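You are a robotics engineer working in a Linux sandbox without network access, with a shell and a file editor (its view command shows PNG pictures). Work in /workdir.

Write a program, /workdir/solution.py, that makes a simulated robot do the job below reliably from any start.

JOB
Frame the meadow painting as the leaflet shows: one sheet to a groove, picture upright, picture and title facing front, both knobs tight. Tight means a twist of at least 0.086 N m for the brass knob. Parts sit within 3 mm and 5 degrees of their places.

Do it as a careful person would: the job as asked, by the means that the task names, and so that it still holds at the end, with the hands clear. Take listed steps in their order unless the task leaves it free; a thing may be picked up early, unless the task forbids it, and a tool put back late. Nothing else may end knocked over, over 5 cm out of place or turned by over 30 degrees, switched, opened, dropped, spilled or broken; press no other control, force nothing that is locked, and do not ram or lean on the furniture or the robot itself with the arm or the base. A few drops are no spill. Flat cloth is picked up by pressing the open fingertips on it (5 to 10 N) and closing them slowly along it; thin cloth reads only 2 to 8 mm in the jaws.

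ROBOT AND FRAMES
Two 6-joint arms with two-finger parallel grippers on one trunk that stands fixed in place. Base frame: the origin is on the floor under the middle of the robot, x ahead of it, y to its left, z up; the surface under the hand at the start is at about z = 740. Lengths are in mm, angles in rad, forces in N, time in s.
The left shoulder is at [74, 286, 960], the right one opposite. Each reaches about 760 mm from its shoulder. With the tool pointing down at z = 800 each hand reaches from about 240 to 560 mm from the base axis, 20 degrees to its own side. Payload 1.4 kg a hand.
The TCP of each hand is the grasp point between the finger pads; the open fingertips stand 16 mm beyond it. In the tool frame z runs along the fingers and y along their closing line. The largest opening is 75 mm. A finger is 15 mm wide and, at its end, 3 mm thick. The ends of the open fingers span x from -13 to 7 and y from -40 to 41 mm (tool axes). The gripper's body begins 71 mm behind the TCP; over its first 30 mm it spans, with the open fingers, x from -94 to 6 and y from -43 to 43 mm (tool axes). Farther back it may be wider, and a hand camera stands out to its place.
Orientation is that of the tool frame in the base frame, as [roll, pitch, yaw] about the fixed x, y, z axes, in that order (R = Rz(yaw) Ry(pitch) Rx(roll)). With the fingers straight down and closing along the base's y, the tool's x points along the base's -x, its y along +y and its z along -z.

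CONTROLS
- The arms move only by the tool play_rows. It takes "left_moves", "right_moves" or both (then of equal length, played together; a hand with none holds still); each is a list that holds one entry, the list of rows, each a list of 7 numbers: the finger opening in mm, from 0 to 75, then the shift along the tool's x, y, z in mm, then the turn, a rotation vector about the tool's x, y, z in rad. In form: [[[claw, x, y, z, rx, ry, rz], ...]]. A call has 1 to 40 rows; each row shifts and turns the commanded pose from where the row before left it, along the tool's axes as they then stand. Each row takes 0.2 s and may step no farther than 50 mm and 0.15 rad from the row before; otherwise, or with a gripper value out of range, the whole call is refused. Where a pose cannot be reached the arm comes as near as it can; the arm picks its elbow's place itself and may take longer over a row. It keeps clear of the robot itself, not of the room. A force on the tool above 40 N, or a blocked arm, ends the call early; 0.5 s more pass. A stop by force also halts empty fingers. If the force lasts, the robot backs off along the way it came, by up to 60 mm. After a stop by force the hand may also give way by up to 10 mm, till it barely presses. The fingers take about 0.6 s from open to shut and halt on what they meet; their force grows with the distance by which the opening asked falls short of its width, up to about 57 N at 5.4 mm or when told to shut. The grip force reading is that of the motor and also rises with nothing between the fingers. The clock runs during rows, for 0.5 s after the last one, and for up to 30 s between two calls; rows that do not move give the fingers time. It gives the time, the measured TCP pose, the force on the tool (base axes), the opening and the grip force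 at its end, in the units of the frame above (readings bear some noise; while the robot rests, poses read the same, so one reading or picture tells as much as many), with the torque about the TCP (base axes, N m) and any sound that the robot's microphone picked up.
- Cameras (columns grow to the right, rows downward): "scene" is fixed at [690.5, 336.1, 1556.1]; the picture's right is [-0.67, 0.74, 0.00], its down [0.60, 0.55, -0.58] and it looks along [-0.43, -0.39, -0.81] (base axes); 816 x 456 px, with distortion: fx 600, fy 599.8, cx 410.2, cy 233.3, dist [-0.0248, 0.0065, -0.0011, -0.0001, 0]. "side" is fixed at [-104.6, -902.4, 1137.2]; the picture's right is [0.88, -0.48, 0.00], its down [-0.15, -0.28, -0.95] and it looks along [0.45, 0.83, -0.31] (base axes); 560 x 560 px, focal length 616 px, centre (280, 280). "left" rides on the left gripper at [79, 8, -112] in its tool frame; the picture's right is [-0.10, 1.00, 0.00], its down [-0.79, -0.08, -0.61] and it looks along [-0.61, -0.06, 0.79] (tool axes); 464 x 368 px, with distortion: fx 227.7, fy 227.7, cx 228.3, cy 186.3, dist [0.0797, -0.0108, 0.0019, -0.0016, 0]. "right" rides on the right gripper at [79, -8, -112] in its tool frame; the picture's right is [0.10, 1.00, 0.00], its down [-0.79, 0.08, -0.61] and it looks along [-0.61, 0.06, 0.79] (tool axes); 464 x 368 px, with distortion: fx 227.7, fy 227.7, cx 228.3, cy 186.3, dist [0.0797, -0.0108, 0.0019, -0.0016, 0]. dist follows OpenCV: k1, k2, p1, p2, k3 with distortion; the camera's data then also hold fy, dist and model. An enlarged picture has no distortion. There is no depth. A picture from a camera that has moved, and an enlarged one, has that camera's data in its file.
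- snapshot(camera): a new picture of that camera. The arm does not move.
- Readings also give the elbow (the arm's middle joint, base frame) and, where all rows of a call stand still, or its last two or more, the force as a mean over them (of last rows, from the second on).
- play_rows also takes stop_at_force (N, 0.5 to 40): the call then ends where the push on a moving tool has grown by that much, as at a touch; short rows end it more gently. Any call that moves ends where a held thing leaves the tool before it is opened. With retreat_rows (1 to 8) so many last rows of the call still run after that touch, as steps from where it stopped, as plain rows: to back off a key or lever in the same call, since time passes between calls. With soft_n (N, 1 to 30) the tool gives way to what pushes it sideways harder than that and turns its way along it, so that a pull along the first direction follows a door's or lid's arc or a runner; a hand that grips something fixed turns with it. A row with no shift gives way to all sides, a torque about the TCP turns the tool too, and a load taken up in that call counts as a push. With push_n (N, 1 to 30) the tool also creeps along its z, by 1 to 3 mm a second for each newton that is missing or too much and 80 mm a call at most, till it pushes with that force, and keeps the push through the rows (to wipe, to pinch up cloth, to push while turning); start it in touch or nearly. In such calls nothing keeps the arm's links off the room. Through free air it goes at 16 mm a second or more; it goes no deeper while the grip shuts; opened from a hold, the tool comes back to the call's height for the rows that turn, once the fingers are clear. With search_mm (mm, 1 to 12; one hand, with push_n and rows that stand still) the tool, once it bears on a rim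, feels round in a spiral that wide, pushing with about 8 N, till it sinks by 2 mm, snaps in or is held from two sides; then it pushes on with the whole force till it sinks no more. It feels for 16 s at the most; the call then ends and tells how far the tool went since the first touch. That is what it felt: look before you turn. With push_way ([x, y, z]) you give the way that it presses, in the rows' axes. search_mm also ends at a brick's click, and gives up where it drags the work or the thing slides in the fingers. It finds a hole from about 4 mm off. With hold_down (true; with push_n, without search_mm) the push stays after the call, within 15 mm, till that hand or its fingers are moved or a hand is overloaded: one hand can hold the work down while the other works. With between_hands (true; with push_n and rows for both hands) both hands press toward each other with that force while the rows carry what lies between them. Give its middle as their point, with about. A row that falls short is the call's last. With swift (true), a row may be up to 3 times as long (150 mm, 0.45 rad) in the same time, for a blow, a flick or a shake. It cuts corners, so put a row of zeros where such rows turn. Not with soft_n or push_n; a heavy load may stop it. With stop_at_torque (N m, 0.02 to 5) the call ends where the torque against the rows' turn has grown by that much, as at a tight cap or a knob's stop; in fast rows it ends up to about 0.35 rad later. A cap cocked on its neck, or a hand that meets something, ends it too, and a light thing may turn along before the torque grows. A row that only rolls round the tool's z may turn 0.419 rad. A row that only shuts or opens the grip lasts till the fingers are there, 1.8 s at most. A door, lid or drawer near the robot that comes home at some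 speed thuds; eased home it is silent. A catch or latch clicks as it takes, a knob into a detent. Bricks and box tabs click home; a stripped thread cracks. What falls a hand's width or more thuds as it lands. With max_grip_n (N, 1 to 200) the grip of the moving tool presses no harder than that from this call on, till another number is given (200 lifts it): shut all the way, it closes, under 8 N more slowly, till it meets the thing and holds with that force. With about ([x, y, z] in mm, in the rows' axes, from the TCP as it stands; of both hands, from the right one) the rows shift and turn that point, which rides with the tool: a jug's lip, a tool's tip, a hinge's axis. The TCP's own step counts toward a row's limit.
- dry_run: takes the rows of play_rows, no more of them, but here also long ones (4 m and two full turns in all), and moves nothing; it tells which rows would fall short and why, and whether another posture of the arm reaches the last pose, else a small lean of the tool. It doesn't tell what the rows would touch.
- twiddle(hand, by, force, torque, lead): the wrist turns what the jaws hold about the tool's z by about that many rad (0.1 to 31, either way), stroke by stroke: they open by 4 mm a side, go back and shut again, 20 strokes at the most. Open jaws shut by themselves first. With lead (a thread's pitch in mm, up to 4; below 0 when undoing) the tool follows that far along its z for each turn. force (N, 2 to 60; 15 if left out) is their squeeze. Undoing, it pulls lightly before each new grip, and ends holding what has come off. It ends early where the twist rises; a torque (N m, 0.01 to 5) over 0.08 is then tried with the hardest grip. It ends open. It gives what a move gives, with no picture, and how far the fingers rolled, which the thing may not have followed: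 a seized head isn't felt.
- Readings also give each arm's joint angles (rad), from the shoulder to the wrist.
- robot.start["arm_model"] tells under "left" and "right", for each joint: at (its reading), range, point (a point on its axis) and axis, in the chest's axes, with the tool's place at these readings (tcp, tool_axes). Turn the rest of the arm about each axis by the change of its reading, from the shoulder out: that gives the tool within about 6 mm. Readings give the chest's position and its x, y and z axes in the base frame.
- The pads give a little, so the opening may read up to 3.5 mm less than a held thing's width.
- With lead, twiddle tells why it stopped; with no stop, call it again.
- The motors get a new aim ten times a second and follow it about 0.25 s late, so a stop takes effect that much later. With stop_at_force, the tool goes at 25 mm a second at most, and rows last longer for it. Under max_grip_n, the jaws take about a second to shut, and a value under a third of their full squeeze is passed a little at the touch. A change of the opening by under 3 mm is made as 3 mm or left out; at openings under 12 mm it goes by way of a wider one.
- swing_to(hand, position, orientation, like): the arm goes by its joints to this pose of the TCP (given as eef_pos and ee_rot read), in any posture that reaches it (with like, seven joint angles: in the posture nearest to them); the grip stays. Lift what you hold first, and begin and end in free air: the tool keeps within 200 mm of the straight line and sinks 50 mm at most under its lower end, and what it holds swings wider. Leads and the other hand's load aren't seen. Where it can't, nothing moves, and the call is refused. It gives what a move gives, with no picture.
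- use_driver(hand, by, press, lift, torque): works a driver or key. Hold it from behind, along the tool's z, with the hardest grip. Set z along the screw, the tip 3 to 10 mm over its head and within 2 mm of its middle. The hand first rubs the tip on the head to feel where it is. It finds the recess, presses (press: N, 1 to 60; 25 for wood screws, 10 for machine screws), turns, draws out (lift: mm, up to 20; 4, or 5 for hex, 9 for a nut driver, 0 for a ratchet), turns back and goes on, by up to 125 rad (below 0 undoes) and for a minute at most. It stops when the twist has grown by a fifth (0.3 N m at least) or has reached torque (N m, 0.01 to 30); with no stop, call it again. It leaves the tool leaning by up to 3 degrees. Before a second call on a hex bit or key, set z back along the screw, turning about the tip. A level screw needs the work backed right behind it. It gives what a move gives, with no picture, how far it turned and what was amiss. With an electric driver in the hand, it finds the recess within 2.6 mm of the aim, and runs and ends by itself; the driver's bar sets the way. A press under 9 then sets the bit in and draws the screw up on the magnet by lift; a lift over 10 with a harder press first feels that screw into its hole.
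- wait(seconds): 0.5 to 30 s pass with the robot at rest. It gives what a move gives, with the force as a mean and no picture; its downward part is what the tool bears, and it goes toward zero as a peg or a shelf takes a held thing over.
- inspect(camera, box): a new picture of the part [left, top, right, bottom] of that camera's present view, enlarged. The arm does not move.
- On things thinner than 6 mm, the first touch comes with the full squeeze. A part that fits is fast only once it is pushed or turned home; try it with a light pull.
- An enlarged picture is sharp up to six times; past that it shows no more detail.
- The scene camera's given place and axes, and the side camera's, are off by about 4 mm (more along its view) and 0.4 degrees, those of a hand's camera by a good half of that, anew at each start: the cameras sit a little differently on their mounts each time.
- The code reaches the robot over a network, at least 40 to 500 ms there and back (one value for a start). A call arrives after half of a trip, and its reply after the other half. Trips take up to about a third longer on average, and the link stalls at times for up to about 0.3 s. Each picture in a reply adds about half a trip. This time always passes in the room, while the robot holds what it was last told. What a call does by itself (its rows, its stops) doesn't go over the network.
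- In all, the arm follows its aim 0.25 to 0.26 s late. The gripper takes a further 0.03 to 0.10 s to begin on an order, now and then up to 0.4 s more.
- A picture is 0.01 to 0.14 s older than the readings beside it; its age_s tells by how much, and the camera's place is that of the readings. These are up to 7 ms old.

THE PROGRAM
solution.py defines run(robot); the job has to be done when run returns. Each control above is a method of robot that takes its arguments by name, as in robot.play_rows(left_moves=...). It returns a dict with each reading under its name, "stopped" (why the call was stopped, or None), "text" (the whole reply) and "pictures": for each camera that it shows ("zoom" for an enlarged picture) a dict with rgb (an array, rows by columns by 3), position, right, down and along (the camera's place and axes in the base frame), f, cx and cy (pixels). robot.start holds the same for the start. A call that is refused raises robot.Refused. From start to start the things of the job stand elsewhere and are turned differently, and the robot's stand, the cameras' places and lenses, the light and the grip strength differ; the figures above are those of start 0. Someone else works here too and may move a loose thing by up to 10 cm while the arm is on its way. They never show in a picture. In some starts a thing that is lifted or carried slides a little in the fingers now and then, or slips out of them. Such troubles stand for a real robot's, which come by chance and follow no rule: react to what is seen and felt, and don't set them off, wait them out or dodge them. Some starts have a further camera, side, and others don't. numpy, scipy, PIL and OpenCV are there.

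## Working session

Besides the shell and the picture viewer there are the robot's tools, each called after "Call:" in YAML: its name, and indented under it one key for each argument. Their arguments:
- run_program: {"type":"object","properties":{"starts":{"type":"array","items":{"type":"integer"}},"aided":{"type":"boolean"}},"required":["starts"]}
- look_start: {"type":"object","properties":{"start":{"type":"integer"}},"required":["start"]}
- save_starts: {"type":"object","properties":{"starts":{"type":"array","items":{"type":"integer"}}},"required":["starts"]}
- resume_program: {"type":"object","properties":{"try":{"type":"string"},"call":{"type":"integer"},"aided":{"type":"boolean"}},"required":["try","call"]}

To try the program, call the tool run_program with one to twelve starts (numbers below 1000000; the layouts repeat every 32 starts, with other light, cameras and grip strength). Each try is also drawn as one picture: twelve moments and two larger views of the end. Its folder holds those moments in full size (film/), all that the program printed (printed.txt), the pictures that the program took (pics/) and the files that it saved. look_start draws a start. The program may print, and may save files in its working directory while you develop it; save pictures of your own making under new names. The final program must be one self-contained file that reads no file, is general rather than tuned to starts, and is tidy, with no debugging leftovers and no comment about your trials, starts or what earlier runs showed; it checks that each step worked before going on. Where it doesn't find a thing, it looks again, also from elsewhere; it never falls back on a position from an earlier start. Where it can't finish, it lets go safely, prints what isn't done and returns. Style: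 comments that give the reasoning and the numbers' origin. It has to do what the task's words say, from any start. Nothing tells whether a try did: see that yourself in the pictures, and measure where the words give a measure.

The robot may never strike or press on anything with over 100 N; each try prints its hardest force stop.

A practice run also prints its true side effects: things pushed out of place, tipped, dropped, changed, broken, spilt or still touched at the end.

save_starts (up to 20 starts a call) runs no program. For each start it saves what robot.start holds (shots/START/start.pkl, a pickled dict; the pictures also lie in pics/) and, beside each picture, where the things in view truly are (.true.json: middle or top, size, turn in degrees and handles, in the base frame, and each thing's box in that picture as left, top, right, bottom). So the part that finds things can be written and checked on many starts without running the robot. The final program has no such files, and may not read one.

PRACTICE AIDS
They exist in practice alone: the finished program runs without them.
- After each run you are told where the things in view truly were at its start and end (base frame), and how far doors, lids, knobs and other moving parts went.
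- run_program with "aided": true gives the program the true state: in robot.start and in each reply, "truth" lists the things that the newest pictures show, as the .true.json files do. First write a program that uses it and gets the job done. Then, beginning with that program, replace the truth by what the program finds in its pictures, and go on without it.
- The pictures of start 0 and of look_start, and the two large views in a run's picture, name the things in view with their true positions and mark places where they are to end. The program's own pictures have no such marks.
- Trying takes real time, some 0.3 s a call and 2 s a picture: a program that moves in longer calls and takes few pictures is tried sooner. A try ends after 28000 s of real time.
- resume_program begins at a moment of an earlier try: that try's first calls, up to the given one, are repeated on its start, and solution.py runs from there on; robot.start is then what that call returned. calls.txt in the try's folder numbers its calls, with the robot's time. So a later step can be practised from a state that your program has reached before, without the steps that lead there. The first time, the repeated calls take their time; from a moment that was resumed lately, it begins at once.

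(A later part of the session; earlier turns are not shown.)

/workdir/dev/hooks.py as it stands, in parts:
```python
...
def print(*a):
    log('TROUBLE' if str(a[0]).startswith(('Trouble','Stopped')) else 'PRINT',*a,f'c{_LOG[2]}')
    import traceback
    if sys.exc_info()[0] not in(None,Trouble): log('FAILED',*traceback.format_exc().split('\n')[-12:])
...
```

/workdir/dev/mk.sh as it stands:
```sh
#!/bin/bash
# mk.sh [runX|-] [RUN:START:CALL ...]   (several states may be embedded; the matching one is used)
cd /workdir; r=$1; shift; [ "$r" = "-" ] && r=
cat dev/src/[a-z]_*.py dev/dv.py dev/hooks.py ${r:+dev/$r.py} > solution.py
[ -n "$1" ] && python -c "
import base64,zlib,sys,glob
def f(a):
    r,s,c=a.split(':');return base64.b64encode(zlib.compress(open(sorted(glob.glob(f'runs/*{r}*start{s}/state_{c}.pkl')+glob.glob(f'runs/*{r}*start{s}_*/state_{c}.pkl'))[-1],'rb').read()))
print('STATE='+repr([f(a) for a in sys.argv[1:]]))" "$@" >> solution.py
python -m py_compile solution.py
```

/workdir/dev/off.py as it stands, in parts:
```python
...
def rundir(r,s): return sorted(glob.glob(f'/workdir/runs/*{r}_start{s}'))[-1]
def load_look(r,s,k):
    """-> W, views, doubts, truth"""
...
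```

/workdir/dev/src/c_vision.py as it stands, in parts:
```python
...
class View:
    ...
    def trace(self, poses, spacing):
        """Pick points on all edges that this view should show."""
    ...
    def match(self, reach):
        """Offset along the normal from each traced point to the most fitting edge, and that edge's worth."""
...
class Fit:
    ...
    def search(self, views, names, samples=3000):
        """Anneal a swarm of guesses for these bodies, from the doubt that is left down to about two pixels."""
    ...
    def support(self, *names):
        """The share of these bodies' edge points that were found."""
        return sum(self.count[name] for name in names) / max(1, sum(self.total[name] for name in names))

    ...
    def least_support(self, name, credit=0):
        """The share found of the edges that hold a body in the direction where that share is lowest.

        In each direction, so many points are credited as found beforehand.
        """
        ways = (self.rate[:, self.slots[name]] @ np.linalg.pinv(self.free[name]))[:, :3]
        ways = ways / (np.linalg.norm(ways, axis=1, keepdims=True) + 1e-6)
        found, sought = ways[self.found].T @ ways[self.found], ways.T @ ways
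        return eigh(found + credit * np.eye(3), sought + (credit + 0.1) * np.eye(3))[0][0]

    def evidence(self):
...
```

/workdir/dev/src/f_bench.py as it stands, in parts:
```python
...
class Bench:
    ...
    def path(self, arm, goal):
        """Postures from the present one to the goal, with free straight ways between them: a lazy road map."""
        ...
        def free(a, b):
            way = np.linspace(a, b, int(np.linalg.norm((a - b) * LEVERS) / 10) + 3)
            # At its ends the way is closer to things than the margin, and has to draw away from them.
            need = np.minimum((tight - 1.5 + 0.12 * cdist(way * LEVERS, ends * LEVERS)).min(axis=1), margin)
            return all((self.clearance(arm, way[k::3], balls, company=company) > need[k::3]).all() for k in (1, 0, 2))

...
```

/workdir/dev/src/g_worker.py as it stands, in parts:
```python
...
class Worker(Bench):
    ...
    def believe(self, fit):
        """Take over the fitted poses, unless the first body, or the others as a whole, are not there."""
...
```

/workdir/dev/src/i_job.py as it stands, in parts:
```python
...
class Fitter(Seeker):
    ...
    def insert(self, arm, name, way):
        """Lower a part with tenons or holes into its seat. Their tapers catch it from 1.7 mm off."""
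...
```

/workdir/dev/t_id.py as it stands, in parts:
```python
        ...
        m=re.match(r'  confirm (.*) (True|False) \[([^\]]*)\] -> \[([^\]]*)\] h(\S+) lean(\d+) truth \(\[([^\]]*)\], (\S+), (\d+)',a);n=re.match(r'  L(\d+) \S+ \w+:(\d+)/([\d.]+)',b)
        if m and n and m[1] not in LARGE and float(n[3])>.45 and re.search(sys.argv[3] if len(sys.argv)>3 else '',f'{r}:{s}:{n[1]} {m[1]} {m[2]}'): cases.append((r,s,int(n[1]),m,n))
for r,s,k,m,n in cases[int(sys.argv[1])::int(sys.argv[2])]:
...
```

```bash
cd /workdir && . dev/env && cat dev/off.py; grep -n -B3 -A2 '  L5 ' runs/041_start12/trace.txt | cut -c1-260 | head -20;  grep -n -B3 -A2 '  L14 ' runs/044_start47/trace.txt | cut -c1-260 | head; cat dev/hooks.py | head -120
```

```text
# offline harness: exec(open('dev/off.py').read())
import glob,os
os.environ['OPENBLAS_NUM_THREADS']=os.environ['OMP_NUM_THREADS']='1'
for _f in sorted(glob.glob('/workdir/dev/src/[a-z]_*.py'))+['/workdir/dev/dv.py']: exec(compile(open(_f).read(),_f,'exec'))
class Fake:
    class Refused(Exception): pass
    def __init__(s,n):
        s.start=pickle.load(open(f'/workdir/shots/{n}/start.pkl','rb'));s.W=None;s.calls=0;s.rows=0
    def play_rows(s,left_moves=None,right_moves=None,**k):
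        r={'stopped':None};s.calls+=1
        for h,m in(('left',left_moves),('right',right_moves)):
            a=s.W.arms[h];T=a.aim;w=a.claw
            for row in (m[0] if m else []):
                assert np.linalg.norm(row[1:4])<=50 and np.linalg.norm(row[4:])<=0.15,row
                s.rows+=1;T=T@twist(np.array(row[1:]))
            r.update({h+'_eef_pos':T[:3,3],h+'_ee_rot':Rotation.from_matrix(T[:3,:3]).as_euler('xyz'),h+'_gripper_width':w,h+'_contact_force':[0,0,0],h+'_ft_torque':[0,0,0],h+'_grip_force':0})
        return r
def rundir(r,s): return sorted(glob.glob(f'/workdir/runs/*{r}_start{s}'))[-1]
def load_look(r,s,k):
    """-> W, views, doubts, truth"""
    d,doubts,pics,now=pickle.load(open(f'{rundir(r,s)}/L{k:03d}.pkl','rb'));W=set_state(d,None);views=[]
    keep={h:(a.joints,a.slack) for h,a in W.arms.items()}
    for p in pics:
        T=p['pose'];P=Picture(dict(rgb=cv2.imdecode(p['png'],1),f=p['f'],cx=p['middle'][0]+.5,cy=p['middle'][1]+.5,position=T[:3,3],right=T[:3,0],down=T[:3,1],along=T[:3,2]))
        cam,names,eye,arms=p['how']
        for h,(j,sl) in arms.items(): W.arms[h].joints,W.arms[h].slack=j,sl
        views.append(W.view(cam,P,names,eye));views[-1].how=p["how"]
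    for h,(j,sl) in keep.items(): W.arms[h].joints,W.arms[h].slack=j,sl
    return W,views,doubts,now
LEAF={2:(153,10,-12),3:(115,-27,-19),5:(140,52,3),9:(151,4,10),16:(147,14,3)}
def planned(n):
    R=Fake(n);T=all_truth(n);W=truth_bench(Fitter(R),T);R.W=W;W.lost.clear()
    if n in LEAF: x,y,a=LEAF[n];W.put('leaflet',W.pose('foot')@level(x,y,TABLE_Z-FOOT_Z,a))
    for a in W.arms.values(): a.joints=a.goal=a.inverse(PARKED[a.hand])[0];a.aim=PARKED[a.hand]
    g=W.foot_goal()
    if not unhandy(W.pose('foot'))<max(unhandy(g)+.5,1): W.put('foot',g)
    return W
def st(r,s,c): return set_state(pickle.load(open(f'{rundir(r,s)}/state_{c}.pkl','rb'))[0],None)
def load_pic(W,r,s,c,hand):
    f=glob.glob(f'{rundir(r,s)}/pics/{c:03d}_*.json');f=[x for x in f if 'true' not in x][0];d=json.load(open(f));d['rgb']=cv2.imread(f[:-4]+'png')[...,::-1]
    P=Picture(d);a=W.arms[hand];a.slack=np.eye(4);a.joints=a.inverse(P.pose@inv(a.eye))[0];P.pose=W.lens(hand).pose;return P
# dev logging by wrapping methods
import builtins
_LOG=[None,0,0]
def log(*a):
    if _LOG[0] is None: _LOG[0]=open('trace.txt','w')
    builtins.print(*[f'{x:.2f}' if isinstance(x,float) else vec(x) if isinstance(x,np.ndarray) else x for x in a],file=_LOG[0],flush=True)
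def save_fit(fit,tag):
    _LOG[1]+=1;cv2.imwrite(f'L{_LOG[1]:03d}.jpg',fit_image(fit,tag)[...,::-1],[1,85])
    log(f'  L{_LOG[1]:03d}',tag,show(fit))
def hook(cls,name,before=None,after=None):
    if not hasattr(cls,name): return
    old=getattr(cls,name)
    def new(self,*a,**k):
        if before: before(self,*a,**k)
        r=old(self,*a,**k)
        if after: after(self,r,*a,**k)
        return r
    setattr(cls,name,new)
def brief(x): return x.hand if isinstance(x,Arm) else x if isinstance(x,(str,int,float)) else ('tool'+vec(six(x.tools[0]).round().astype(int)) if isinstance(x,Grasps) and len(x.tools)==1 else '')
_TR={};_NOW={}
TNAME={'foot':'frame foot','board':'frame parts board','rack':'sheet rack','leaflet':'frame leaflet',**dict.fromkeys(POSTS,'frame upright'),**dict.fromkeys(KNOBS,'brass knob')}
TMID={'foot':(0,0,-11),'bottom rail':(0,0,5),'top rail':(0,0,10),'title block':(0,0,4),**dict.fromkeys(POSTS,(0,3,84.5)),**dict.fromkeys(KNOBS,(0,0,10.8)),**dict.fromkeys(SHEETS,(0,0,74))}
def _truth(ts):
    for t in ts:
        old=_TR.setdefault(t['name'],[]);c=np.array(t['centre'])
        if old and min(np.linalg.norm(c-o) for o in old)>3 and t['name'] in('frame foot','sheet rack','frame parts board','frame leaflet'): log('  MOVED',t['name'],c,t['yaw'],t['tilt'],f'c{_LOG[2]}')
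        if not old or min(np.linalg.norm(c-o) for o in old)>3: old.append(c)
    for n in {t['name'] for t in ts}:
        new=[t for t in ts if t['name']==n]
        _NOW[n]=new+[t for t in _NOW.get(n,[]) if n in('frame upright','brass knob') and len(new)<2 and np.linalg.norm(np.subtract(t['centre'],new[0]['centre']))>30][:1]
def truth_of(W,name):
    c=carry(W.pose(name),TMID.get(name,(SHAPES[name].corners.min(0)+SHAPES[name].corners.max(0))/2));ts=_NOW.get(TNAME.get(name,name))
    return c,ts and min(ts,key=lambda t:np.linalg.norm(c-t['centre']))
def truth_err(W,name,base='foot'):
    (c,t),(c0,t0)=truth_of(W,name),truth_of(W,base)
    if not(t and t0): return ''
    return f"err{vec(((c-t['centre'])-(c0-t0['centre']))@W.pose('foot')[:3,:3])} tilt{lean(W.pose(name)):.0f}/{t['tilt']}"
class Counter:
    def __init__(s,r): s._r=r;s.start=r.start;s.Refused=r.Refused
    def __getattr__(s,n):
        f=getattr(s._r,n)
        def g(*a,**k):
            _LOG[2]+=1;r=f(*a,**k)
            if r.get('stopped'): log('  STOP',r['stopped'])
            for key in r:
                if 'sound' in key or 'hear' in key: log('  SOUND',r[key])
            if any(w in r.get('text','') for w in('thud','click','crack')): log('  SOUND',r['text'][-120:].replace('\n',' '))
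            _truth(r.get('truth') or [])
            return r
        return g
_view=Worker.view
def _view2(s,camera,lens,names,eye=None):
    v=_view(s,camera,lens,names,eye);v.how=(camera,list(names),eye,{h:(a.joints,a.slack) for h,a in s.arms.items()});return v
Worker.view=_view2
def _match(s,fit,views,doubts):
    save_fit(fit,'+'.join(v.how[0][:2] for v in views))
    pics=[dict(how=v.how,png=cv2.imencode('.png',v.picture.rgb)[1],f=v.picture.f,middle=v.picture.middle,pose=v.picture.pose) for v in views]
    pickle.dump(({**get_state(s),'first':{}},doubts,pics,_NOW),open(f'L{_LOG[1]:03d}.pkl','wb'))
hook(Worker,'match',after=_match)
hook(Worker,'settle',after=lambda s,r,arm,pose,tol,point=(0,0,0),run_up=(),rounds=0:log('  settle',tol,carry(pose,point)-carry(arm.pose(),point),'trim',arm.trim,f'c{_LOG[2]}'))
hook(Worker,'sight',after=lambda s,r,arm,*a:log('  sight',arm.hand,*[f"{x[2]}{vec(six(inv(arm.pose()@arm.camera())@s.pose(x[2])@x[3]))}" for x in r]))
def _flaws(s,r,*a):
    for a in s.arms.values(): log('flaws',a.hand,a.flaws[0]/DEG,a.flaws[3,:3],a.flaws[3,3:]/DEG,a.flaws[4,:3])
    log('bases',*[six(s.pose(n))[[0,1,5]] for n in('foot','board','rack')])
hook(Worker,'survey',after=_flaws)
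for _n in ('take','hand_over','set_down','fit_part','insert','thread','let_go','park','screw','draw_foot','locate','withdraw','retreat','fetch_early','press','wiggle','finish'):
    hook(Fitter,_n,before=(lambda n:lambda s,*a,**k:log(n,*[brief(x) for x in (*a,*k.values())],f'c{_LOG[2]}'))(_n))
hook(Bench,'path',after=lambda s,r,arm,goal:r is None and log('  nopath',arm.hand,s.clearance(arm,np.array([arm.joints,goal]),s.tool_balls(arm),company=s.company(s.other(arm)))))
def _at(s,name):
    T=inv(s.site(name)@SEATS[name])@s.pose(name)
    return six(T@(FLIP if name.endswith('rail') and abs(heading(T))>90 else np.eye(4)))
hook(Fitter,'measure',after=lambda s,r,arm,name:log('    at',sh(name),_at(s,name),truth_err(s,name),f'c{_LOG[2]}'))
hook(Fitter,'check',after=lambda s,r,name:log('    sits',sh(name),_at(s,name),truth_err(s,name),f'c{_LOG[2]}'))
hook(Fitter,'lag',after=lambda s,r,arm,*a:log('  lag',float(r),arm.pose()[:3,3]-arm.pose(arm.goal)[:3,3],s.reply[arm.hand+'_contact_force']))
hook(Fitter,'close_on',after=lambda s,r,arm,name,g:log('  width',s.reply[arm.hand+'_gripper_width'],'of',g.widths[0],s.reply[arm.hand+'_grip_force'],six(s.poses[name]@g.tools[0])))
def load_state(robot,blob):
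    import base64,zlib
    ds=[pickle.loads(zlib.decompress(base64.b64decode(b))) for b in blob]
    d,n=min(ds,key=lambda e:sum(np.abs(np.array(robot.start[h+'_joint angles'])[JOINTS]-e[0]['arms'][h]['joints']).sum() for h in HANDS));_LOG[2]=n
    W=set_state(d,robot)
    if 'lenses' not in d:
        W.lenses={}
        for c in('scene','side','left','right'):
            try: W.lenses[c]=Lens(robot.snapshot(camera=c)['pictures'][c])
            except robot.Refused: pass
        W.fixed=[c for c in W.lenses if c not in HANDS];W.overview()
    return W
def save_state(W,tag):
    pickle.dump((get_state(W),_LOG[2]),open(f'state_{_LOG[2]}.pkl','wb'));log('STATE',tag,'call',_LOG[2],f'cpu{time.process_time():.0f}')
hook(Fitter,'knob_gap',after=lambda s,r,arm,name:log('    gap',float(r),truth_err(s,name,'top rail')))
hook(Fitter,'above',after=lambda s,r,*a:log('  above',float(r)))
def _tq(s,r,arm,*a,**k):
    if arm.claw==0 and not s.things(arm.hand) and abs(arm.opening-17)<4: log('    tq',s.reply[arm.hand+'_grip_force'],s.reply[arm.hand+'_ft_torque'][2])
hook(Worker,'glide',after=_tq)
hook(Fitter,'bring',before=lambda s,name:save_state(s,name))
def _err(s,name):
    c,t=truth_of(s,name);P=s.pose(name)
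    return f"{c.round()} h{heading(P):.0f} lean{lean(P):.0f} truth {t and (t['centre'],t['yaw']+90,t['tilt'])}"
hook(Seeker,'confirm',after=lambda s,r,name,pose,again=1:log('  confirm',name,r,six(pose.astype(float)).round(),'->',_err(s,name),s.holder[name],f'c{_LOG[2]}'))
hook(Seeker,'suspects',after=lambda s,r,name,middle,*ov:r and log('  suspects',middle[:2].round(),*[f"{l:.2f}@{p[0,3]:.0f},{p[1,3]:.0f}" for l,p in r[:3]]))
hook(Worker,'survey',before=lambda s:[log('scan',n,_err(s,n)) for n in LARGE])
hook(Seeker,'overview',after=lambda s,r:log('  slab',six(s.poses['slab']),'foot-truth',truth_of(s,'foot')[1] and truth_of(s,'foot')[0]-truth_of(s,'foot')[1]['centre']))
_CF=[]
hook(Seeker,'identify',after=lambda s,r,name,*a:_CF.append(r))
def _cf(s,r,name,pose,again=1):
    if _CF: f=_CF.pop();_match(s,f,f.views,{name:spread(3,5)});log('    least',float(f.least_support(name)),'at',carry(f[name],SHAPES[name].centroid).round(),s.room_for(name,f[name]))
hook(Seeker,'confirm',after=_cf)
def print(*a):
    log('TROUBLE' if str(a[0]).startswith(('Trouble','Stopped')) else 'PRINT',*a,f'c{_LOG[2]}')
    import traceback
    if sys.exc_info()[0] not in(None,Trouble): log('FAILED',*traceback.format_exc().split('\n')[-12:])
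Fitter.persist.__kwdefaults__['tries']=5
_run=run
def run(robot):
    import traceback,builtins
    R=Counter(robot);_truth(robot.start.get('truth') or [])
    try:
        if 'STATE' in globals() and robot.start['time_s']>1: dev_resume(load_state(R,STATE))
        else: dev_main(R)
    except Exception as e: log('FAILED',*traceback.format_exc().split('\n')[-9:]);builtins.print('crash',repr(e)[:150])
```

```bash
cd /workdir && . dev/env && cp -r dev/src dev/src_046 && dev/mk.sh noside && python dev/smoke.py 3 8 | tail -12 | cut -c1-200
```

```text
retreat right c13
TROUBLE Stopped: 'enough'. c14
FAILED               ~~~~~~~~~~~~~~~~~~~~^^^^^^^^^^^^^^^^^^^^^^^^^^^^^^^^^^^^^^^^^^^   File "solution.py", line 2807, in g     _LOG[2]+=1;r=f(*a,**k)                  ~^^^^^^^^   File "/workdir/dev/sm
finish right c14
withdraw right c14
retreat right c14
TROUBLE Stopped: 'enough'. c15
FAILED               ~~~~~~~~~~~~~~~~~~~~^^^^^^^^^^^^^^^^^^^^^^^^^^^^^^^^^^^^^^^^^^^   File "solution.py", line 2807, in g     _LOG[2]+=1;r=f(*a,**k)                  ~^^^^^^^^   File "/workdir/dev/sm
PRINT The right hand is not clear. c15
PRINT Not done: first upright, second upright, bottom rail, backing board, meadow painting, window mount, clear pane, top rail, first knob, second knob, title block. c15
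END c15 cpu4
```

Call:
run_program:
  starts: [15,37,49,10,48,35]
  aided: true

```text
start 15: the program ran to its end; ended at 2095 s after 694 calls; force stops 0; side effects: none; picture: runs/046_start15/film.png
truly, at the start (base frame, mm): frame foot middle [445.0, -140.0, 751.0], turned -90.0 degrees; frame upright middle [505.0, -336.0, 845.0], turned -102.0 degrees; frame upright middle [490.0, -404.0, 845.0], turned -102.0 degrees; bottom rail middle [337.0, -230.0, 759.0], turned 117.0 degrees; top rail middle [359.0, -441.0, 771.0], turned -102.0 degrees; title block middle [282.0, -53.0, 752.0], turned 73.0 degrees; clear pane middle [378.0, 185.0, 823.0], turned -78.0 degrees; window mount middle [404.0, 48.0, 823.0], turned -78.0 degrees; meadow painting middle [478.0, 207.0, 823.0], turned -78.0 degrees; backing board middle [508.0, 70.0, 823.0], turned -78.0 degrees; brass knob middle [387.0, -293.0, 772.0], turned -102.0 degrees; brass knob middle [377.0, -337.0, 772.0], turned -102.0 degrees; sheet rack middle [441.0, 127.0, 755.0], turned -78.0 degrees; frame parts board middle [426.0, -409.0, 750.0], turned -102.0 degrees; frame leaflet middle [690.0, -144.0, 873.0], turned -85.0 degrees
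truly, at the end (base frame, mm): frame foot middle [445.0, -140.0, 751.0], turned -90.0 degrees; frame upright middle [505.0, -336.0, 845.0], turned -102.0 degrees; frame upright middle [490.0, -404.0, 845.0], turned -102.0 degrees; bottom rail middle [337.0, -230.0, 759.0], turned 117.0 degrees; top rail middle [359.0, -441.0, 771.0], turned -102.0 degrees; title block middle [282.0, -53.0, 752.0], turned 73.0 degrees; clear pane middle [378.0, 185.0, 823.0], turned -78.0 degrees; window mount middle [404.0, 48.0, 823.0], turned -78.0 degrees; meadow painting middle [478.0, 207.0, 823.0], turned -78.0 degrees; backing board middle [508.0, 70.0, 823.0], turned -78.0 degrees; brass knob middle [387.0, -293.0, 772.0], turned -102.0 degrees; brass knob middle [377.0, -337.0, 772.0], turned -102.0 degrees; frame parts board middle [426.0, -409.0, 750.0], turned -102.0 degrees; sheet rack middle [441.0, 127.0, 755.0], turned -78.0 degrees

start 37: the program ran to its end; ended at 1815 s after 681 calls; force stops 0; side effects: none; picture: runs/046_start37/film.png
truly, at the start (base frame, mm): frame foot middle [504.0, 16.0, 751.0], turned -102.0 degrees; frame upright middle [547.0, -207.0, 845.0], turned -100.0 degrees; frame upright middle [535.0, -276.0, 845.0], turned -100.0 degrees; bottom rail middle [364.0, -113.0, 755.0], turned 172.0 degrees; top rail middle [406.0, -317.0, 771.0], turned -100.0 degrees; title block middle [343.0, -44.0, 752.0], turned -10.0 degrees; clear pane middle [422.0, 351.0, 823.0], turned -93.0 degrees; window mount middle [411.0, 211.0, 823.0], turned -93.0 degrees; meadow painting middle [524.0, 346.0, 823.0], turned -93.0 degrees; backing board middle [517.0, 206.0, 823.0], turned -93.0 degrees; brass knob middle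 [428.0, -169.0, 772.0], turned -100.0 degrees; brass knob middle [420.0, -213.0, 772.0], turned -100.0 degrees; frame parts board middle [471.0, -283.0, 750.0], turned -100.0 degrees; sheet rack middle [467.0, 279.0, 755.0], turned -93.0 degrees
truly, at the end (base frame, mm): frame foot middle [504.0, 16.0, 751.0], turned -102.0 degrees; frame upright middle [547.0, -207.0, 845.0], turned -100.0 degrees; frame upright middle [535.0, -276.0, 845.0], turned -100.0 degrees; bottom rail middle [364.0, -113.0, 755.0], turned 172.0 degrees; top rail middle [406.0, -317.0, 771.0], turned -100.0 degrees; title block middle [343.0, -44.0, 752.0], turned -10.0 degrees; clear pane middle [422.0, 351.0, 823.0], turned -93.0 degrees; window mount middle [411.0, 211.0, 823.0], turned -93.0 degrees; meadow painting middle [524.0, 346.0, 823.0], turned -93.0 degrees; backing board middle [517.0, 206.0, 823.0], turned -93.0 degrees; brass knob middle [428.0, -169.0, 772.0], turned -100.0 degrees; brass knob middle [420.0, -213.0, 772.0], turned -100.0 degrees; sheet rack middle [467.0, 279.0, 755.0], turned -93.0 degrees; frame parts board middle [471.0, -283.0, 750.0], turned -100.0 degrees

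start 49: the program ran to its end; ended at 2028 s after 705 calls; force stops 0; side effects: none; picture: runs/046_start49/film.png
truly, at the start (base frame, mm): frame foot middle [419.0, 53.0, 751.0], turned -94.0 degrees; frame upright middle [462.0, -150.0, 845.0], turned -96.0 degrees; frame upright middle [455.0, -220.0, 845.0], turned -96.0 degrees; bottom rail middle [478.0, -398.0, 754.0], turned -151.0 degrees; top rail middle [329.0, -270.0, 771.0], turned -96.0 degrees; title block middle [273.0, -64.0, 752.0], turned 179.0 degrees; clear pane middle [373.0, 398.0, 823.0], turned -76.0 degrees; window mount middle [404.0, 261.0, 823.0], turned -76.0 degrees; meadow painting middle [472.0, 423.0, 823.0], turned -76.0 degrees; backing board middle [507.0, 288.0, 823.0], turned -76.0 degrees; brass knob middle [341.0, -120.0, 772.0], turned -96.0 degrees; brass knob middle [336.0, -165.0, 772.0], turned -96.0 degrees; frame parts board middle [391.0, -231.0, 750.0], turned -96.0 degrees; sheet rack middle [438.0, 342.0, 755.0], turned -76.0 degrees; frame leaflet middle [691.0, 41.0, 873.0], turned -91.0 degrees
truly, at the end (base frame, mm): frame foot middle [419.0, 53.0, 751.0], turned -94.0 degrees; frame upright middle [462.0, -150.0, 845.0], turned -96.0 degrees; frame upright middle [455.0, -220.0, 845.0], turned -96.0 degrees; bottom rail middle [478.0, -398.0, 754.0], turned -151.0 degrees; top rail middle [329.0, -270.0, 771.0], turned -96.0 degrees; title block middle [273.0, -64.0, 752.0], turned 179.0 degrees; clear pane middle [373.0, 398.0, 823.0], turned -76.0 degrees; window mount middle [404.0, 261.0, 823.0], turned -76.0 degrees; meadow painting middle [472.0, 423.0, 823.0], turned -76.0 degrees; backing board middle [507.0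, 288.0, 823.0], turned -76.0 degrees; brass knob middle [341.0, -120.0, 772.0], turned -96.0 degrees; brass knob middle [336.0, -165.0, 772.0], turned -96.0 degrees; sheet rack middle [438.0, 342.0, 755.0], turned -76.0 degrees; frame parts board middle [391.0, -231.0, 750.0], turned -96.0 degrees

start 10: the program ran to its end; ended at 2770 s after 638 calls; force stops 0; side effects: none; picture: runs/046_start10/film.png
truly, at the start (base frame, mm): frame foot middle [453.0, -22.0, 751.0], turned -83.0 degrees; frame upright middle [463.0, -199.0, 845.0], turned -81.0 degrees; frame upright middle [473.0, -268.0, 845.0], turned -81.0 degrees; bottom rail middle [277.0, -312.0, 754.0], turned 61.0 degrees; top rail middle [365.0, -349.0, 771.0], turned -81.0 degrees; title block middle [267.0, -69.0, 752.0], turned -97.0 degrees; clear pane middle [372.0, 308.0, 823.0], turned -72.0 degrees; window mount middle [410.0, 173.0, 823.0], turned -72.0 degrees; meadow painting middle [469.0, 338.0, 823.0], turned -72.0 degrees; backing board middle [511.0, 205.0, 823.0], turned -72.0 degrees; brass knob middle [338.0, -201.0, 772.0], turned -81.0 degrees; brass knob middle [345.0, -246.0, 772.0], turned -81.0 degrees; frame parts board middle [415.0, -296.0, 750.0], turned -81.0 degrees; sheet rack middle [439.0, 255.0, 755.0], turned -72.0 degrees; frame leaflet middle [690.0, -69.0, 873.0], turned -95.0 degrees
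truly, at the end (base frame, mm): frame foot middle [453.0, -22.0, 751.0], turned -83.0 degrees; frame upright middle [463.0, -199.0, 845.0], turned -81.0 degrees; frame upright middle [473.0, -268.0, 845.0], turned -81.0 degrees; bottom rail middle [277.0, -312.0, 754.0], turned 61.0 degrees; top rail middle [365.0, -349.0, 771.0], turned -81.0 degrees; title block middle [267.0, -69.0, 752.0], turned -97.0 degrees; clear pane middle [372.0, 308.0, 823.0], turned -72.0 degrees; window mount middle [410.0, 173.0, 823.0], turned -72.0 degrees; meadow painting middle [469.0, 338.0, 823.0], turned -72.0 degrees; backing board middle [511.0, 205.0, 823.0], turned -72.0 degrees; brass knob middle [338.0, -201.0, 772.0], turned -81.0 degrees; brass knob middle [345.0, -246.0, 772.0], turned -81.0 degrees; frame parts board middle [415.0, -296.0, 750.0], turned -81.0 degrees; sheet rack middle [439.0, 255.0, 755.0], turned -72.0 degrees

start 48: the program ran to its end; ended at 2581 s after 670 calls; force stops 0; side effects: none; picture: runs/046_start48/film.png
truly, at the start (base frame, mm): frame foot middle [545.0, -140.0, 751.0], turned -90.0 degrees; frame upright middle [562.0, -340.0, 845.0], turned -84.0 degrees; frame upright middle [569.0, -410.0, 845.0], turned -84.0 degrees; bottom rail middle [367.0, -324.0, 755.0], turned 75.0 degrees; top rail middle [456.0, -485.0, 771.0], turned -84.0 degrees; title block middle [528.0, -265.0, 752.0], turned -6.0 degrees; clear pane middle [453.0, 193.0, 823.0], turned -79.0 degrees; window mount middle [477.0, 55.0, 823.0], turned -79.0 degrees; meadow painting middle [554.0, 213.0, 823.0], turned -79.0 degrees; backing board middle [581.0, 76.0, 823.0], turned -79.0 degrees; brass knob middle [437.0, -336.0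, 772.0], turned -84.0 degrees; brass knob middle [441.0, -380.0, 772.0], turned -84.0 degrees; sheet rack middle [515.0, 134.0, 755.0], turned -79.0 degrees; frame parts board middle [509.0, -434.0, 750.0], turned -84.0 degrees
truly, at the end (base frame, mm): frame foot middle [545.0, -140.0, 751.0], turned -90.0 degrees; frame upright middle [562.0, -340.0, 845.0], turned -84.0 degrees; frame upright middle [569.0, -410.0, 845.0], turned -84.0 degrees; bottom rail middle [359.0, -375.0, 755.0], turned 76.0 degrees; top rail middle [456.0, -485.0, 771.0], turned -84.0 degrees; title block middle [528.0, -265.0, 752.0], turned -6.0 degrees; clear pane middle [453.0, 193.0, 823.0], turned -79.0 degrees; window mount middle [477.0, 55.0, 823.0], turned -79.0 degrees; meadow painting middle [554.0, 213.0, 823.0], turned -79.0 degrees; backing board middle [581.0, 76.0, 823.0], turned -79.0 degrees; brass knob middle [437.0, -336.0, 772.0], turned -84.0 degrees; brass knob middle [441.0, -380.0, 772.0], turned -84.0 degrees; frame parts board middle [509.0, -434.0, 750.0], turned -84.0 degrees

start 35: the program ran to its end; ended at 1898 s after 672 calls; force stops 0; side effects: none; picture: runs/046_start35/film.png
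truly, at the start (base frame, mm): frame foot middle [512.0, -26.0, 751.0], turned -82.0 degrees; frame upright middle [534.0, -208.0, 845.0], turned -93.0 degrees; frame upright middle [530.0, -278.0, 845.0], turned -93.0 degrees; bottom rail middle [584.0, -392.0, 760.0], turned -55.0 degrees; top rail middle [407.0, -335.0, 771.0], turned -93.0 degrees; title block middle [305.0, -262.0, 752.0], turned 10.0 degrees; clear pane middle [419.0, 316.0, 823.0], turned -88.0 degrees; window mount middle [421.0, 176.0, 823.0], turned -88.0 degrees; meadow painting middle [522.0, 320.0, 823.0], turned -88.0 degrees; backing board middle [527.0, 180.0, 823.0], turned -88.0 degrees; brass knob middle [411.0, -185.0, 772.0], turned -93.0 degrees; brass knob middle [409.0, -230.0, 772.0], turned -93.0 degrees; sheet rack middle [471.0, 248.0, 755.0], turned -88.0 degrees; frame parts board middle [468.0, -293.0, 750.0], turned -93.0 degrees
truly, at the end (base frame, mm): frame foot middle [512.0, -26.0, 751.0], turned -82.0 degrees; frame upright middle [534.0, -208.0, 845.0], turned -93.0 degrees; frame upright middle [530.0, -278.0, 845.0], turned -93.0 degrees; bottom rail middle [584.0, -392.0, 760.0], turned -55.0 degrees; top rail middle [407.0, -335.0, 771.0], turned -93.0 degrees; title block middle [305.0, -262.0, 752.0], turned 10.0 degrees; clear pane middle [419.0, 316.0, 823.0], turned -88.0 degrees; window mount middle [421.0, 176.0, 823.0], turned -88.0 degrees; meadow painting middle [522.0, 320.0, 823.0], turned -88.0 degrees; backing board middle [527.0, 180.0, 823.0], turned -88.0 degrees; brass knob middle [411.0, -185.0, 772.0], turned -93.0 degrees; brass knob middle [409.0, -230.0, 772.0], turned -93.0 degrees; frame parts board middle [468.0, -293.0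, 750.0], turned -93.0 degrees; sheet rack middle [471.0, 248.0, 755.0], turned -88.0 degrees
```

```bash
cd /workdir && grep -E '^plan|^cams|DROP|FAILED|MOVED|REFOUND|STOP|TROUBLE|PRINT' runs/046_start37/trace.txt | cut -c1-250 | head; grep -n -E 'confirm|least|suspects|locate' runs/046_start37/trace.txt | cut -c1-200 | head -30
```

```text
TROUBLE Trouble: the leaflet is nowhere to be seen. c169
TROUBLE Trouble: the leaflet is nowhere to be seen. c291
TROUBLE Trouble: the leaflet is nowhere to be seen. c423
TROUBLE Trouble: the leaflet is nowhere to be seen. c549
TROUBLE Trouble: the leaflet is nowhere to be seen. c677
TROUBLE Stopped: 5 tries at one step have failed. c677
PRINT Not done: first upright, second upright, bottom rail, backing board, meadow painting, window mount, clear pane, top rail, first knob, second knob, title block. c681
30:locate leaflet c44
31:  confirm leaflet False [648.0 53.0 740 0 0 -9.0] -> [739.  38. 872.] h-9 lean0 truth ([741.0, 29.0, 873.0], -9.0, 0) None c48
33:    least 0.00 at [721.0 43.0 850] True
37:  suspects [648.0 53.0] 0.54@639,53 0.28@641,49 0.28@652,161
38:  confirm leaflet False [639.0 53.0 740 0 0 -9.0] -> [729.  38. 872.] h-9 lean0 truth ([741.0, 29.0, 873.0], -9.0, 0) None c56
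40:    least 0.00 at [724.0 36.0 850] True
41:  confirm leaflet False [652.0 161.0 740 0 0 -9.0] -> [742. 146. 872.] h-9 lean0 truth ([741.0, 29.0, 873.0], -9.0, 0) None c60
43:    least 0.00 at [735.0 111.0 850] True
44:  confirm leaflet False [641.0 46.0 740 0 0 -9.0] -> [732.  32. 872.] h-9 lean0 truth ([741.0, 29.0, 873.0], -9.0, 0) None c68
46:    least 0.00 at [723.0 40 850] True
47:  confirm leaflet False [644.0 91.0 740 0 0 -8.0] -> [732.  32. 872.] h-9 lean0 truth ([741.0, 29.0, 873.0], -9.0, 0) None c68
49:    least 0.00 at [725.0 38.0 850] True
50:  confirm leaflet False [624.0 -60 740 0 0 -9.0] -> [714. -73. 872.] h-9 lean0 truth ([741.0, 29.0, 873.0], -9.0, 0) None c72
52:    least 0.00 at [697.0 -126.0 850] True
56:  suspects [290 -575.0] 0.11@354,-673 0.11@400,-671 0.10@321,-675
57:  suspects [520 -575.0] 0.13@400,-670 0.11@619,-670 0.10@394,-675
58:  suspects [520 -345.0] 0.22@562,-353 0.19@611,-405 0.19@594,-255
59:  suspects [520 -115.0] 0.27@632,45 0.31@637,36 0.27@633,8
60:  suspects [520 115.0] 0.54@635,54 0.20@641,50 0.20@648,51
61:  suspects [520 345.0] 0.16@661,258 0.15@661,273
62:  confirm leaflet False [635.0 54.0 740 0 0 -9.0] -> [726.  40. 872.] h-9 lean0 truth ([741.0, 29.0, 873.0], -9.0, 0) None c90
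64:    least 0.00 at [724.0 36.0 850] True
65:  confirm leaflet False [637.0 53.0 740 0 0 -8.0] -> [728.  40. 872.] h-8 lean0 truth ([741.0, 29.0, 873.0], -9.0, 0) None c98
67:    least 0.00 at [723.0 47.0 850] True
68:  confirm leaflet False [629.0 -16.0 740 0 0 -8.0] -> [728.  40. 872.] h-8 lean0 truth ([741.0, 29.0, 873.0], -9.0, 0) None c98
70:    least 0.00 at [721.0 46.0 850] True
71:  confirm leaflet False [622.0 -59.0 740 0 0 -10] -> [712. -74. 872.] h-10 lean0 truth ([741.0, 29.0, 873.0], -9.0, 0) None c102
73:    least 0.00 at [705.0 -64.0 850] True
74:  confirm leaflet False [562.0 -353.0 740 0 0 -9.0] -> [ 653. -367.  872.] h-9 lean0 truth ([741.0, 29.0, 873.0], -9.0, 0) None c106
76:    least 0.00 at [656.0 -373.0 850] True
```

```bash
cd /workdir && . dev/env && python - <<'E'
import sys;sys.path.insert(0,'dev');from sub import sub
sub('c_vision.py','''        ways = (self.rate[:, self.slots[name]] @ np.linalg.pinv(self.free[name]))[:, :3]
        ways = ways / (np.linalg.norm(ways, axis=1, keepdims=True) + 1e-6)
        found, sought = ways[self.found].T @ ways[self.found], ways.T @ ways
        return eigh(found + credit * np.eye(3), sought + (credit + 0.1) * np.eye(3))[0][0]
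''','''        shifts = np.flatnonzero(self.free[name][:3].any(axis=1))  # those that are in doubt
        ways = (self.rate[:, self.slots[name]] @ np.linalg.pinv(self.free[name]))[:, shifts]
        ways, alike = ways / (np.linalg.norm(ways, axis=1, keepdims=True) + 1e-6), np.eye(len(shifts))
        found, sought = ways[self.found].T @ ways[self.found], ways.T @ ways
        return eigh(found + credit * alike, sought + (credit + 0.1) * alike)[0][0]
''')
E
sed -i 's/if m and n and m\[1\] not in LARGE and/if m and n and (m[1] in LARGE)==bool(os.environ.get("LARGE")) and/' dev/t_id.py
diff dev/src_045pre/c_vision.py dev/src/c_vision.py | grep -A12 least | head -40
(LARGE=1 timeout 500 python dev/t_id.py 0 2 '^04[0-5]|^046:(37|15):[5-9] ' > /tmp/id0.txt 2>&1 &  LARGE=1 timeout 500 python dev/t_id.py 1 2  '^04[0-5]|^046:(37|15):[5-9] ' > /tmp/id1.txt 2>&1; wait); cat /tmp/id0.txt /tmp/id1.txt | sort | cut -c1-90
```

```text
<     def least_support(self, name):
<         """The share found of the edges that hold a body in the direction where that share is lowest."""
<         rate = self.rate[:, self.slots[name]][:, :3]
<         return eigh(rate[self.found].T @ rate[self.found], rate.T @ rate + np.eye(3))[0][0]
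---
>     def least_support(self, name, credit=0):
>         """The share found of the edges that hold a body in the direction where that share is lowest.
> 
>         In each direction, so many points are credited as found beforehand.
>         """
>         shifts = np.flatnonzero(self.free[name][:3].any(axis=1))  # those that are in doubt
>         ways = (self.rate[:, self.slots[name]] @ np.linalg.pinv(self.free[name]))[:, shifts]
>         ways, alike = ways / (np.linalg.norm(ways, axis=1, keepdims=True) + 1e-6), np.eye(len(shifts))
>         found, sought = ways[self.found].T @ ways[self.found], ways.T @ ways
>         return eigh(found + credit * alike, sought + (credit + 0.1) * alike)[0][0]
300c320
<         """About the log of the odds for the fit: nine in ten true edge points are found, and three in ten false ones."""
---
                       ~~~~~~~~~^^^^^^^
                       ~~~~~~~~~^^^^^^^
    W,views,doubts,now=load_look(r,s,k);name=m[1];v=np.array(m[3].split(),float);pose=twis
    W,views,doubts,now=load_look(r,s,k);name=m[1];v=np.array(m[3].split(),float);pose=twis
  File "/workdir/dev/t_id.py", line 11, in <module>
  File "/workdir/dev/t_id.py", line 11, in <module>
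  File "<string>", line 21, in load_look
  File "<string>", line 21, in load_look
040:0:1 leaflet T 0.91 -> 205/0.91 least0.86 room1 far23 lean0/0 dturn0 1s
040:0:2 foot T 1.00 -> 684/1.00 least1.00 room1 far17 lean0/0 dturn0 1s
040:0:3 board T 0.89 -> 343/0.90 least0.88 room1 far21 lean0/0 dturn0 2s
040:0:4 rack T 0.77 -> 695/0.78 least0.74 room1 far13 lean0/0 dturn0 1s
040:3:1 leaflet T 0.90 -> 184/0.91 least0.86 room1 far3 lean0/0 dturn0 1s
040:3:2 foot T 0.92 -> 680/0.97 least0.96 room1 far2 lean0/0 dturn0 1s
040:3:3 board T 0.87 -> 335/0.86 least0.90 room1 far2 lean0/0 dturn0 2s
040:3:4 rack T 0.77 -> 497/0.77 least0.75 room1 far2 lean0/0 dturn0 1s
040:5:1 leaflet T 0.85 -> 189/0.84 least0.66 room1 far2 lean0/0 dturn1 1s
040:5:2 foot T 0.88 -> 496/0.88 least0.84 room1 far10 lean0/0 dturn0 1s
040:5:3 board T 0.93 -> 315/0.92 least0.92 room1 far8 lean0/0 dturn0 2s
040:5:4 rack T 0.82 -> 609/0.82 least0.67 room1 far13 lean0/0 dturn0 1s
040:6:1 leaflet T 0.95 -> 254/0.95 least0.94 room1 far7 lean0/0 dturn0 1s
040:6:2 foot T 0.99 -> 585/0.99 least0.98 room1 far6 lean0/0 dturn0 1s
040:6:3 board T 0.95 -> 365/0.95 least0.94 room1 far6 lean0/0 dturn0 2s
040:6:4 rack T 0.81 -> 622/0.81 least0.80 room1 far6 lean0/0 dturn0 1s
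040:8:1 leaflet T 0.93 -> 206/0.97 least0.97 room1 far13 lean0/0 dturn0 1s
040:8:2 foot T 0.94 -> 589/0.94 least0.82 room1 far8 lean0/0 dturn0 1s
040:8:3 board T 0.92 -> 260/0.92 least0.92 room1 far7 lean0/0 dturn0 2s
040:8:4 rack T 0.86 -> 676/0.86 least0.83 room1 far7 lean0/0 dturn0 1s
040:9:1 leaflet T 0.95 -> 201/0.91 least0.62 room1 far8 lean0/0 dturn0 1s
040:9:2 foot T 0.86 -> 497/0.85 least0.84 room1 far4 lean0/0 dturn0 1s
040:9:3 board T 0.81 -> 220/0.80 least0.86 room1 far3 lean0/0 dturn0 2s
040:9:4 rack T 0.86 -> 675/0.86 least0.85 room1 far6 lean0/0 dturn0 1s
041:11:1 leaflet T 0.95 -> 186/0.94 least0.88 room1 far12 lean0/0 dturn0 1s
041:11:2 foot T 0.93 -> 573/0.90 least0.78 room1 far9 lean0/0 dturn0 1s
041:11:3 board T 0.85 -> 286/0.85 least0.84 room1 far10 lean0/0 dturn0 2s
041:11:4 rack T 0.85 -> 649/0.85 least0.83 room1 far8 lean0/0 dturn0 1s
041:12:1 leaflet T 0.89 -> 203/0.89 least0.87 room1 far10 lean0/0 dturn0 1s
041:12:2 foot T 0.93 -> 390/0.60 least0.53 room1 far6 lean0/0 dturn0 1s
041:12:3 board T 0.81 -> 317/0.81 least0.85 room1 far6 lean0/0 dturn0 2s
041:12:4 rack T 0.87 -> 697/0.87 least0.85 room1 far3 lean0/0 dturn0 1s
041:17:1 leaflet T 0.96 -> 213/0.96 least0.92 room1 far1 lean0/0 dturn0 1s
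041:17:2 foot T 0.98 -> 544/0.86 least0.77 room1 far2 lean0/0 dturn0 1s
041:17:3 board T 0.92 -> 348/0.92 least0.90 room1 far1 lean0/0 dturn0 2s
041:17:4 rack T 0.80 -> 659/0.80 least0.79 room1 far4 lean0/0 dturn0 1s
041:19:1 leaflet T 0.95 -> 204/0.95 least0.93 room1 far21 lean0/0 dturn0 1s
041:19:2 foot T 0.95 -> 597/0.95 least0.89 room1 far12 lean0/0 dturn0 1s
041:19:3 board T 0.92 -> 303/0.92 least0.90 room1 far17 lean0/0 dturn0 2s
041:19:4 rack T 0.87 -> 713/0.87 least0.86 room1 far11 lean0/0 dturn0 1s
EOFError: Ran out of input
EOFError: Ran out of input
Traceback (most recent call last):
Traceback (most recent call last):
```

```bash
cd /workdir && . dev/env && (LARGE=1 timeout 500 python dev/t_id.py 0 2 '^04[3-5]|^046:\d+:[12] ' > /tmp/id0.txt 2>&1 &  LARGE=1 timeout 500 python dev/t_id.py 1 2  '^04[3-5]|^046:\d+:[12] ' > /tmp/id1.txt 2>&1; wait); cat /tmp/id0.txt /tmp/id1.txt | sort | awk '{split($6,a,"/"); l=substr($7,6); if (a[2]<0.8 || l<0.7) print}' | cut -c1-90; cat /tmp/id0.txt /tmp/id1.txt | wc -l; grep -n "FAINT =" dev/src/*.py; df -h /workdir | tail -1
```

```text
043:16:7 leaflet T 0.88 -> 177/0.88 least0.60 room1 far14 lean0/0 dturn0 1s
043:18:15 board T 0.68 -> 183/0.69 least0.81 room1 far6 lean0/0 dturn0 2s
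043:18:27 foot T 0.80 -> 393/0.88 least0.67 room1 far6 lean0/0 dturn0 1s
044:33:3 foot T 0.86 -> 471/0.86 least0.65 room1 far5 lean0/0 dturn0 1s
044:33:5 rack T 0.74 -> 466/0.74 least0.71 room1 far5 lean0/0 dturn0 1s
044:39:5 rack T 0.79 -> 539/0.79 least0.76 room1 far10 lean0/0 dturn0 1s
044:43:4 rack T 0.79 -> 578/0.79 least0.77 room1 far8 lean0/0 dturn0 1s
044:46:4 rack T 0.78 -> 597/0.77 least0.76 room1 far12 lean0/0 dturn0 1s
044:47:2 foot T 0.71 -> 419/0.82 least0.55 room1 far4 lean0/0 dturn0 1s
045:10:3 board T 0.72 -> 248/0.73 least0.81 room1 far8 lean0/0 dturn0 2s
045:45:1 leaflet F 0.87 -> 189/0.86 least0.48 room1 far10 lean0/0 dturn0 0s
045:7:5 rack T 0.78 -> 526/0.79 least0.76 room1 far11 lean0/0 dturn0 1s
87
dev/src/b_shapes.py:124:FAINT = ["board", "rack", *SHEETS, *KNOBS]  # pale, clear or shiny: a good part of their edges may not show
/dev/vda        252G   15G   67G  19% /
```

```bash
cd /workdir && . dev/env && (LARGE=1 timeout 560 python dev/t_id.py 0 4 '^046' > /tmp/id0.txt 2>&1 &  LARGE=1 timeout 560 python dev/t_id.py 1 4  '^046' > /tmp/id1.txt 2>&1; wait); cat /tmp/id0.txt /tmp/id1.txt | python -c "
import sys,re,numpy as np
R=[(float(m[1]),float(m[2]),float(m[3]),l) for l in sys.stdin for m in [re.search(r'-> \d+/([\d.]+) least(\S+) room\d far(\d+)',l)] if m]
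print(len(R));t=np.array([r[:2] for r in R if r[2]<25]);print('true',len(t),np.percentile(t,[0,2,10,50],axis=0).T)
for r in R:
    if r[2]>=25 and r[0]>.66: print(r[3].strip())
" | head -40
```

```text
212
true 147 [[0.63   0.7684 0.86   0.94  ]
 [0.4    0.5492 0.666  0.86  ]]
046:15:57 leaflet F 0.69 -> 130/0.69 least0.50 room1 far112 lean0/0 dturn0 1s
046:15:80 leaflet F 0.72 -> 142/0.74 least0.46 room1 far110 lean0/0 dturn0 1s
046:15:92 leaflet F 0.72 -> 157/0.71 least0.35 room1 far110 lean0/0 dturn0 1s
046:35:59 leaflet F 0.86 -> 152/0.86 least0.83 room1 far109 lean0/0 dturn0 1s
046:37:34 leaflet F 0.69 -> 131/0.69 least0.30 room1 far108 lean0/0 dturn2 1s
046:37:46 leaflet F 0.79 -> 121/0.83 least0.42 room1 far100 lean0/0 dturn0 0s
046:37:63 leaflet F 0.70 -> 104/0.70 least0.59 room1 far156 lean0/0 dturn2 1s
046:48:12 leaflet F 0.70 -> 123/0.75 least0.14 room1 far75 lean0/0 dturn0 1s
046:48:67 leaflet F 0.68 -> 139/0.69 least0.53 room1 far110 lean0/0 dturn0 1s
046:48:79 leaflet F 0.78 -> 155/0.78 least0.76 room1 far109 lean0/0 dturn0 1s
046:48:90 leaflet F 0.71 -> 134/0.72 least0.19 room1 far77 lean0/0 dturn0 1s
046:49:49 leaflet F 0.72 -> 142/0.72 least0.38 room1 far106 lean0/0 dturn0 1s
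046:49:90 leaflet F 0.81 -> 116/0.68 least0.59 room1 far76 lean0/0 dturn0 1s
046:10:25 leaflet F 0.84 -> 110/0.84 least0.72 room1 far118 lean0/0 dturn0 0s
046:15:94 leaflet F 0.77 -> 130/0.75 least0.69 room1 far201 lean0/0 dturn0 1s
046:35:32 leaflet F 0.76 -> 136/0.76 least0.72 room1 far109 lean0/0 dturn0 1s
046:35:74 leaflet F 0.70 -> 130/0.70 least0.62 room1 far109 lean0/0 dturn0 1s
046:35:80 leaflet F 0.82 -> 129/0.84 least0.77 room1 far72 lean0/0 dturn0 1s
046:37:6 leaflet F 0.68 -> 131/0.69 least0.66 room1 far167 lean0/0 dturn0 1s
046:37:15 leaflet F 0.81 -> 145/0.71 least0.28 room1 far69 lean0/0 dturn0 1s
046:37:47 leaflet F 0.83 -> 136/0.83 least0.68 room1 far96 lean0/0 dturn0 0s
046:37:68 leaflet F 0.75 -> 135/0.81 least0.79 room1 far202 lean0/0 dturn0 1s
046:48:32 leaflet F 0.67 -> 129/0.67 least0.57 room1 far211 lean0/0 dturn0 1s
046:48:43 leaflet F 0.68 -> 147/0.69 least0.34 room1 far75 lean0/0 dturn0 1s
046:48:49 leaflet F 0.71 -> 145/0.71 least0.49 room1 far113 lean0/0 dturn0 1s
046:48:68 leaflet F 0.71 -> 110/0.72 least0.33 room1 far100 lean0/0 dturn0 0s
046:49:7 leaflet F 0.77 -> 153/0.76 least0.28 room1 far42 lean0/0 dturn0 1s
046:49:50 leaflet F 0.83 -> 134/0.83 least0.55 room1 far41 lean0/0 dturn0 0s
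046:49:70 leaflet F 0.92 -> 133/0.76 least0.16 room1 far31 lean0/0 dturn0 0s
```

```bash
cd /workdir && . dev/env && dev/mk.sh noside && awk 'length>120{print FILENAME": "FNR}' dev/src/*.py; cat > dev/t_bel.py <<'E'
# replay saved match fits through match+believe
exec(open('dev/off.py').read())
import re
for r,s in [a.split(':') for a in sys.argv[1:]]:
    L=open(f'{rundir(r,s)}/trace.txt').read().split('\n')
    for p,a,b in zip(L,L[1:],L[2:]):
        n=re.match(r'  L(\d+) ',a)
        if n and not p.startswith('  confirm'):
            W,views,doubts,now=load_look(r,s,int(n[1]));fit=W.match(views,doubts)
            try: W.believe(fit);ok='ok'
            except Trouble as e: ok=str(e)
            f=fit.bodies[0];l=fit.least_support(f,4)
            if ok!='ok' or l<.5: print(r,s,n[1],f,f'{fit.support(f):.2f} least {l:.2f}',ok,'| was',b[:50],flush=True)
print('done')
E
(timeout 400 python dev/t_bel.py 045:37 > /tmp/b0.txt 2>&1 & timeout 400 python dev/t_bel.py 045:49 > /tmp/b1.txt 2>&1; wait); cat /tmp/b0.txt /tmp/b1.txt
```

```text
045 37 098 meadow painting 0.66 least 0.45 ok | was   L099 le+le+le meadow:405/0.75 foot:196/0.98 u1:2
045 37 109 window mount 0.74 least 0.46 ok | was     sits window [-0.2 -0.4 1.5 0 0.2 -0.1] err[0.4
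045 37 122 clear pane 0.83 least 0.42 ok | was     sits clear [-3.4 0.4 3.2 -0.3 0.2 -0.9] err[-2
045 37 126 clear pane 0.81 least 0.47 ok | was     sits clear [-3.4 0.4 3.2 -0.3 0.2 -1.0] err[-2
done
045 49 026 first upright 0.80 least 0.35 ok | was     at u1 [-1.5 -0.2 15.9 -0.3 0.4 0.1] err[-1.2 -
045 49 049 rack 0.72 least 0.48 ok | was   settle 1.50 [0.3 0.2 -2.3] trim [0 0 0] c433
045 49 056 meadow painting 0.45 least 0.24 the meadow painting is not where it should be | was TROUBLE Trouble: the meadow painting is not where 
045 49 063 window mount 0.65 least 0.45 the foot is not where it should be | was TROUBLE Trouble: the foot is not where it should b
045 49 067 window mount 0.76 least 0.48 ok | was   L068 ri+sc+ri+ri window:878/0.74 foot:89/0.66 u1
045 49 068 window mount 0.74 least 0.43 ok | was     at window [-32.3 -0.4 153.5 -0.1 -0.4 0.1] err
045 49 074 window mount 0.70 least 0.44 ok | was   L075 le+ri+sc+ri window:724/0.69 foot:119/0.94 u
045 49 075 window mount 0.69 least 0.43 ok | was     at window [0 0.9 125.6 -1.0 -0.1 0.2] err[-0.6
done
```

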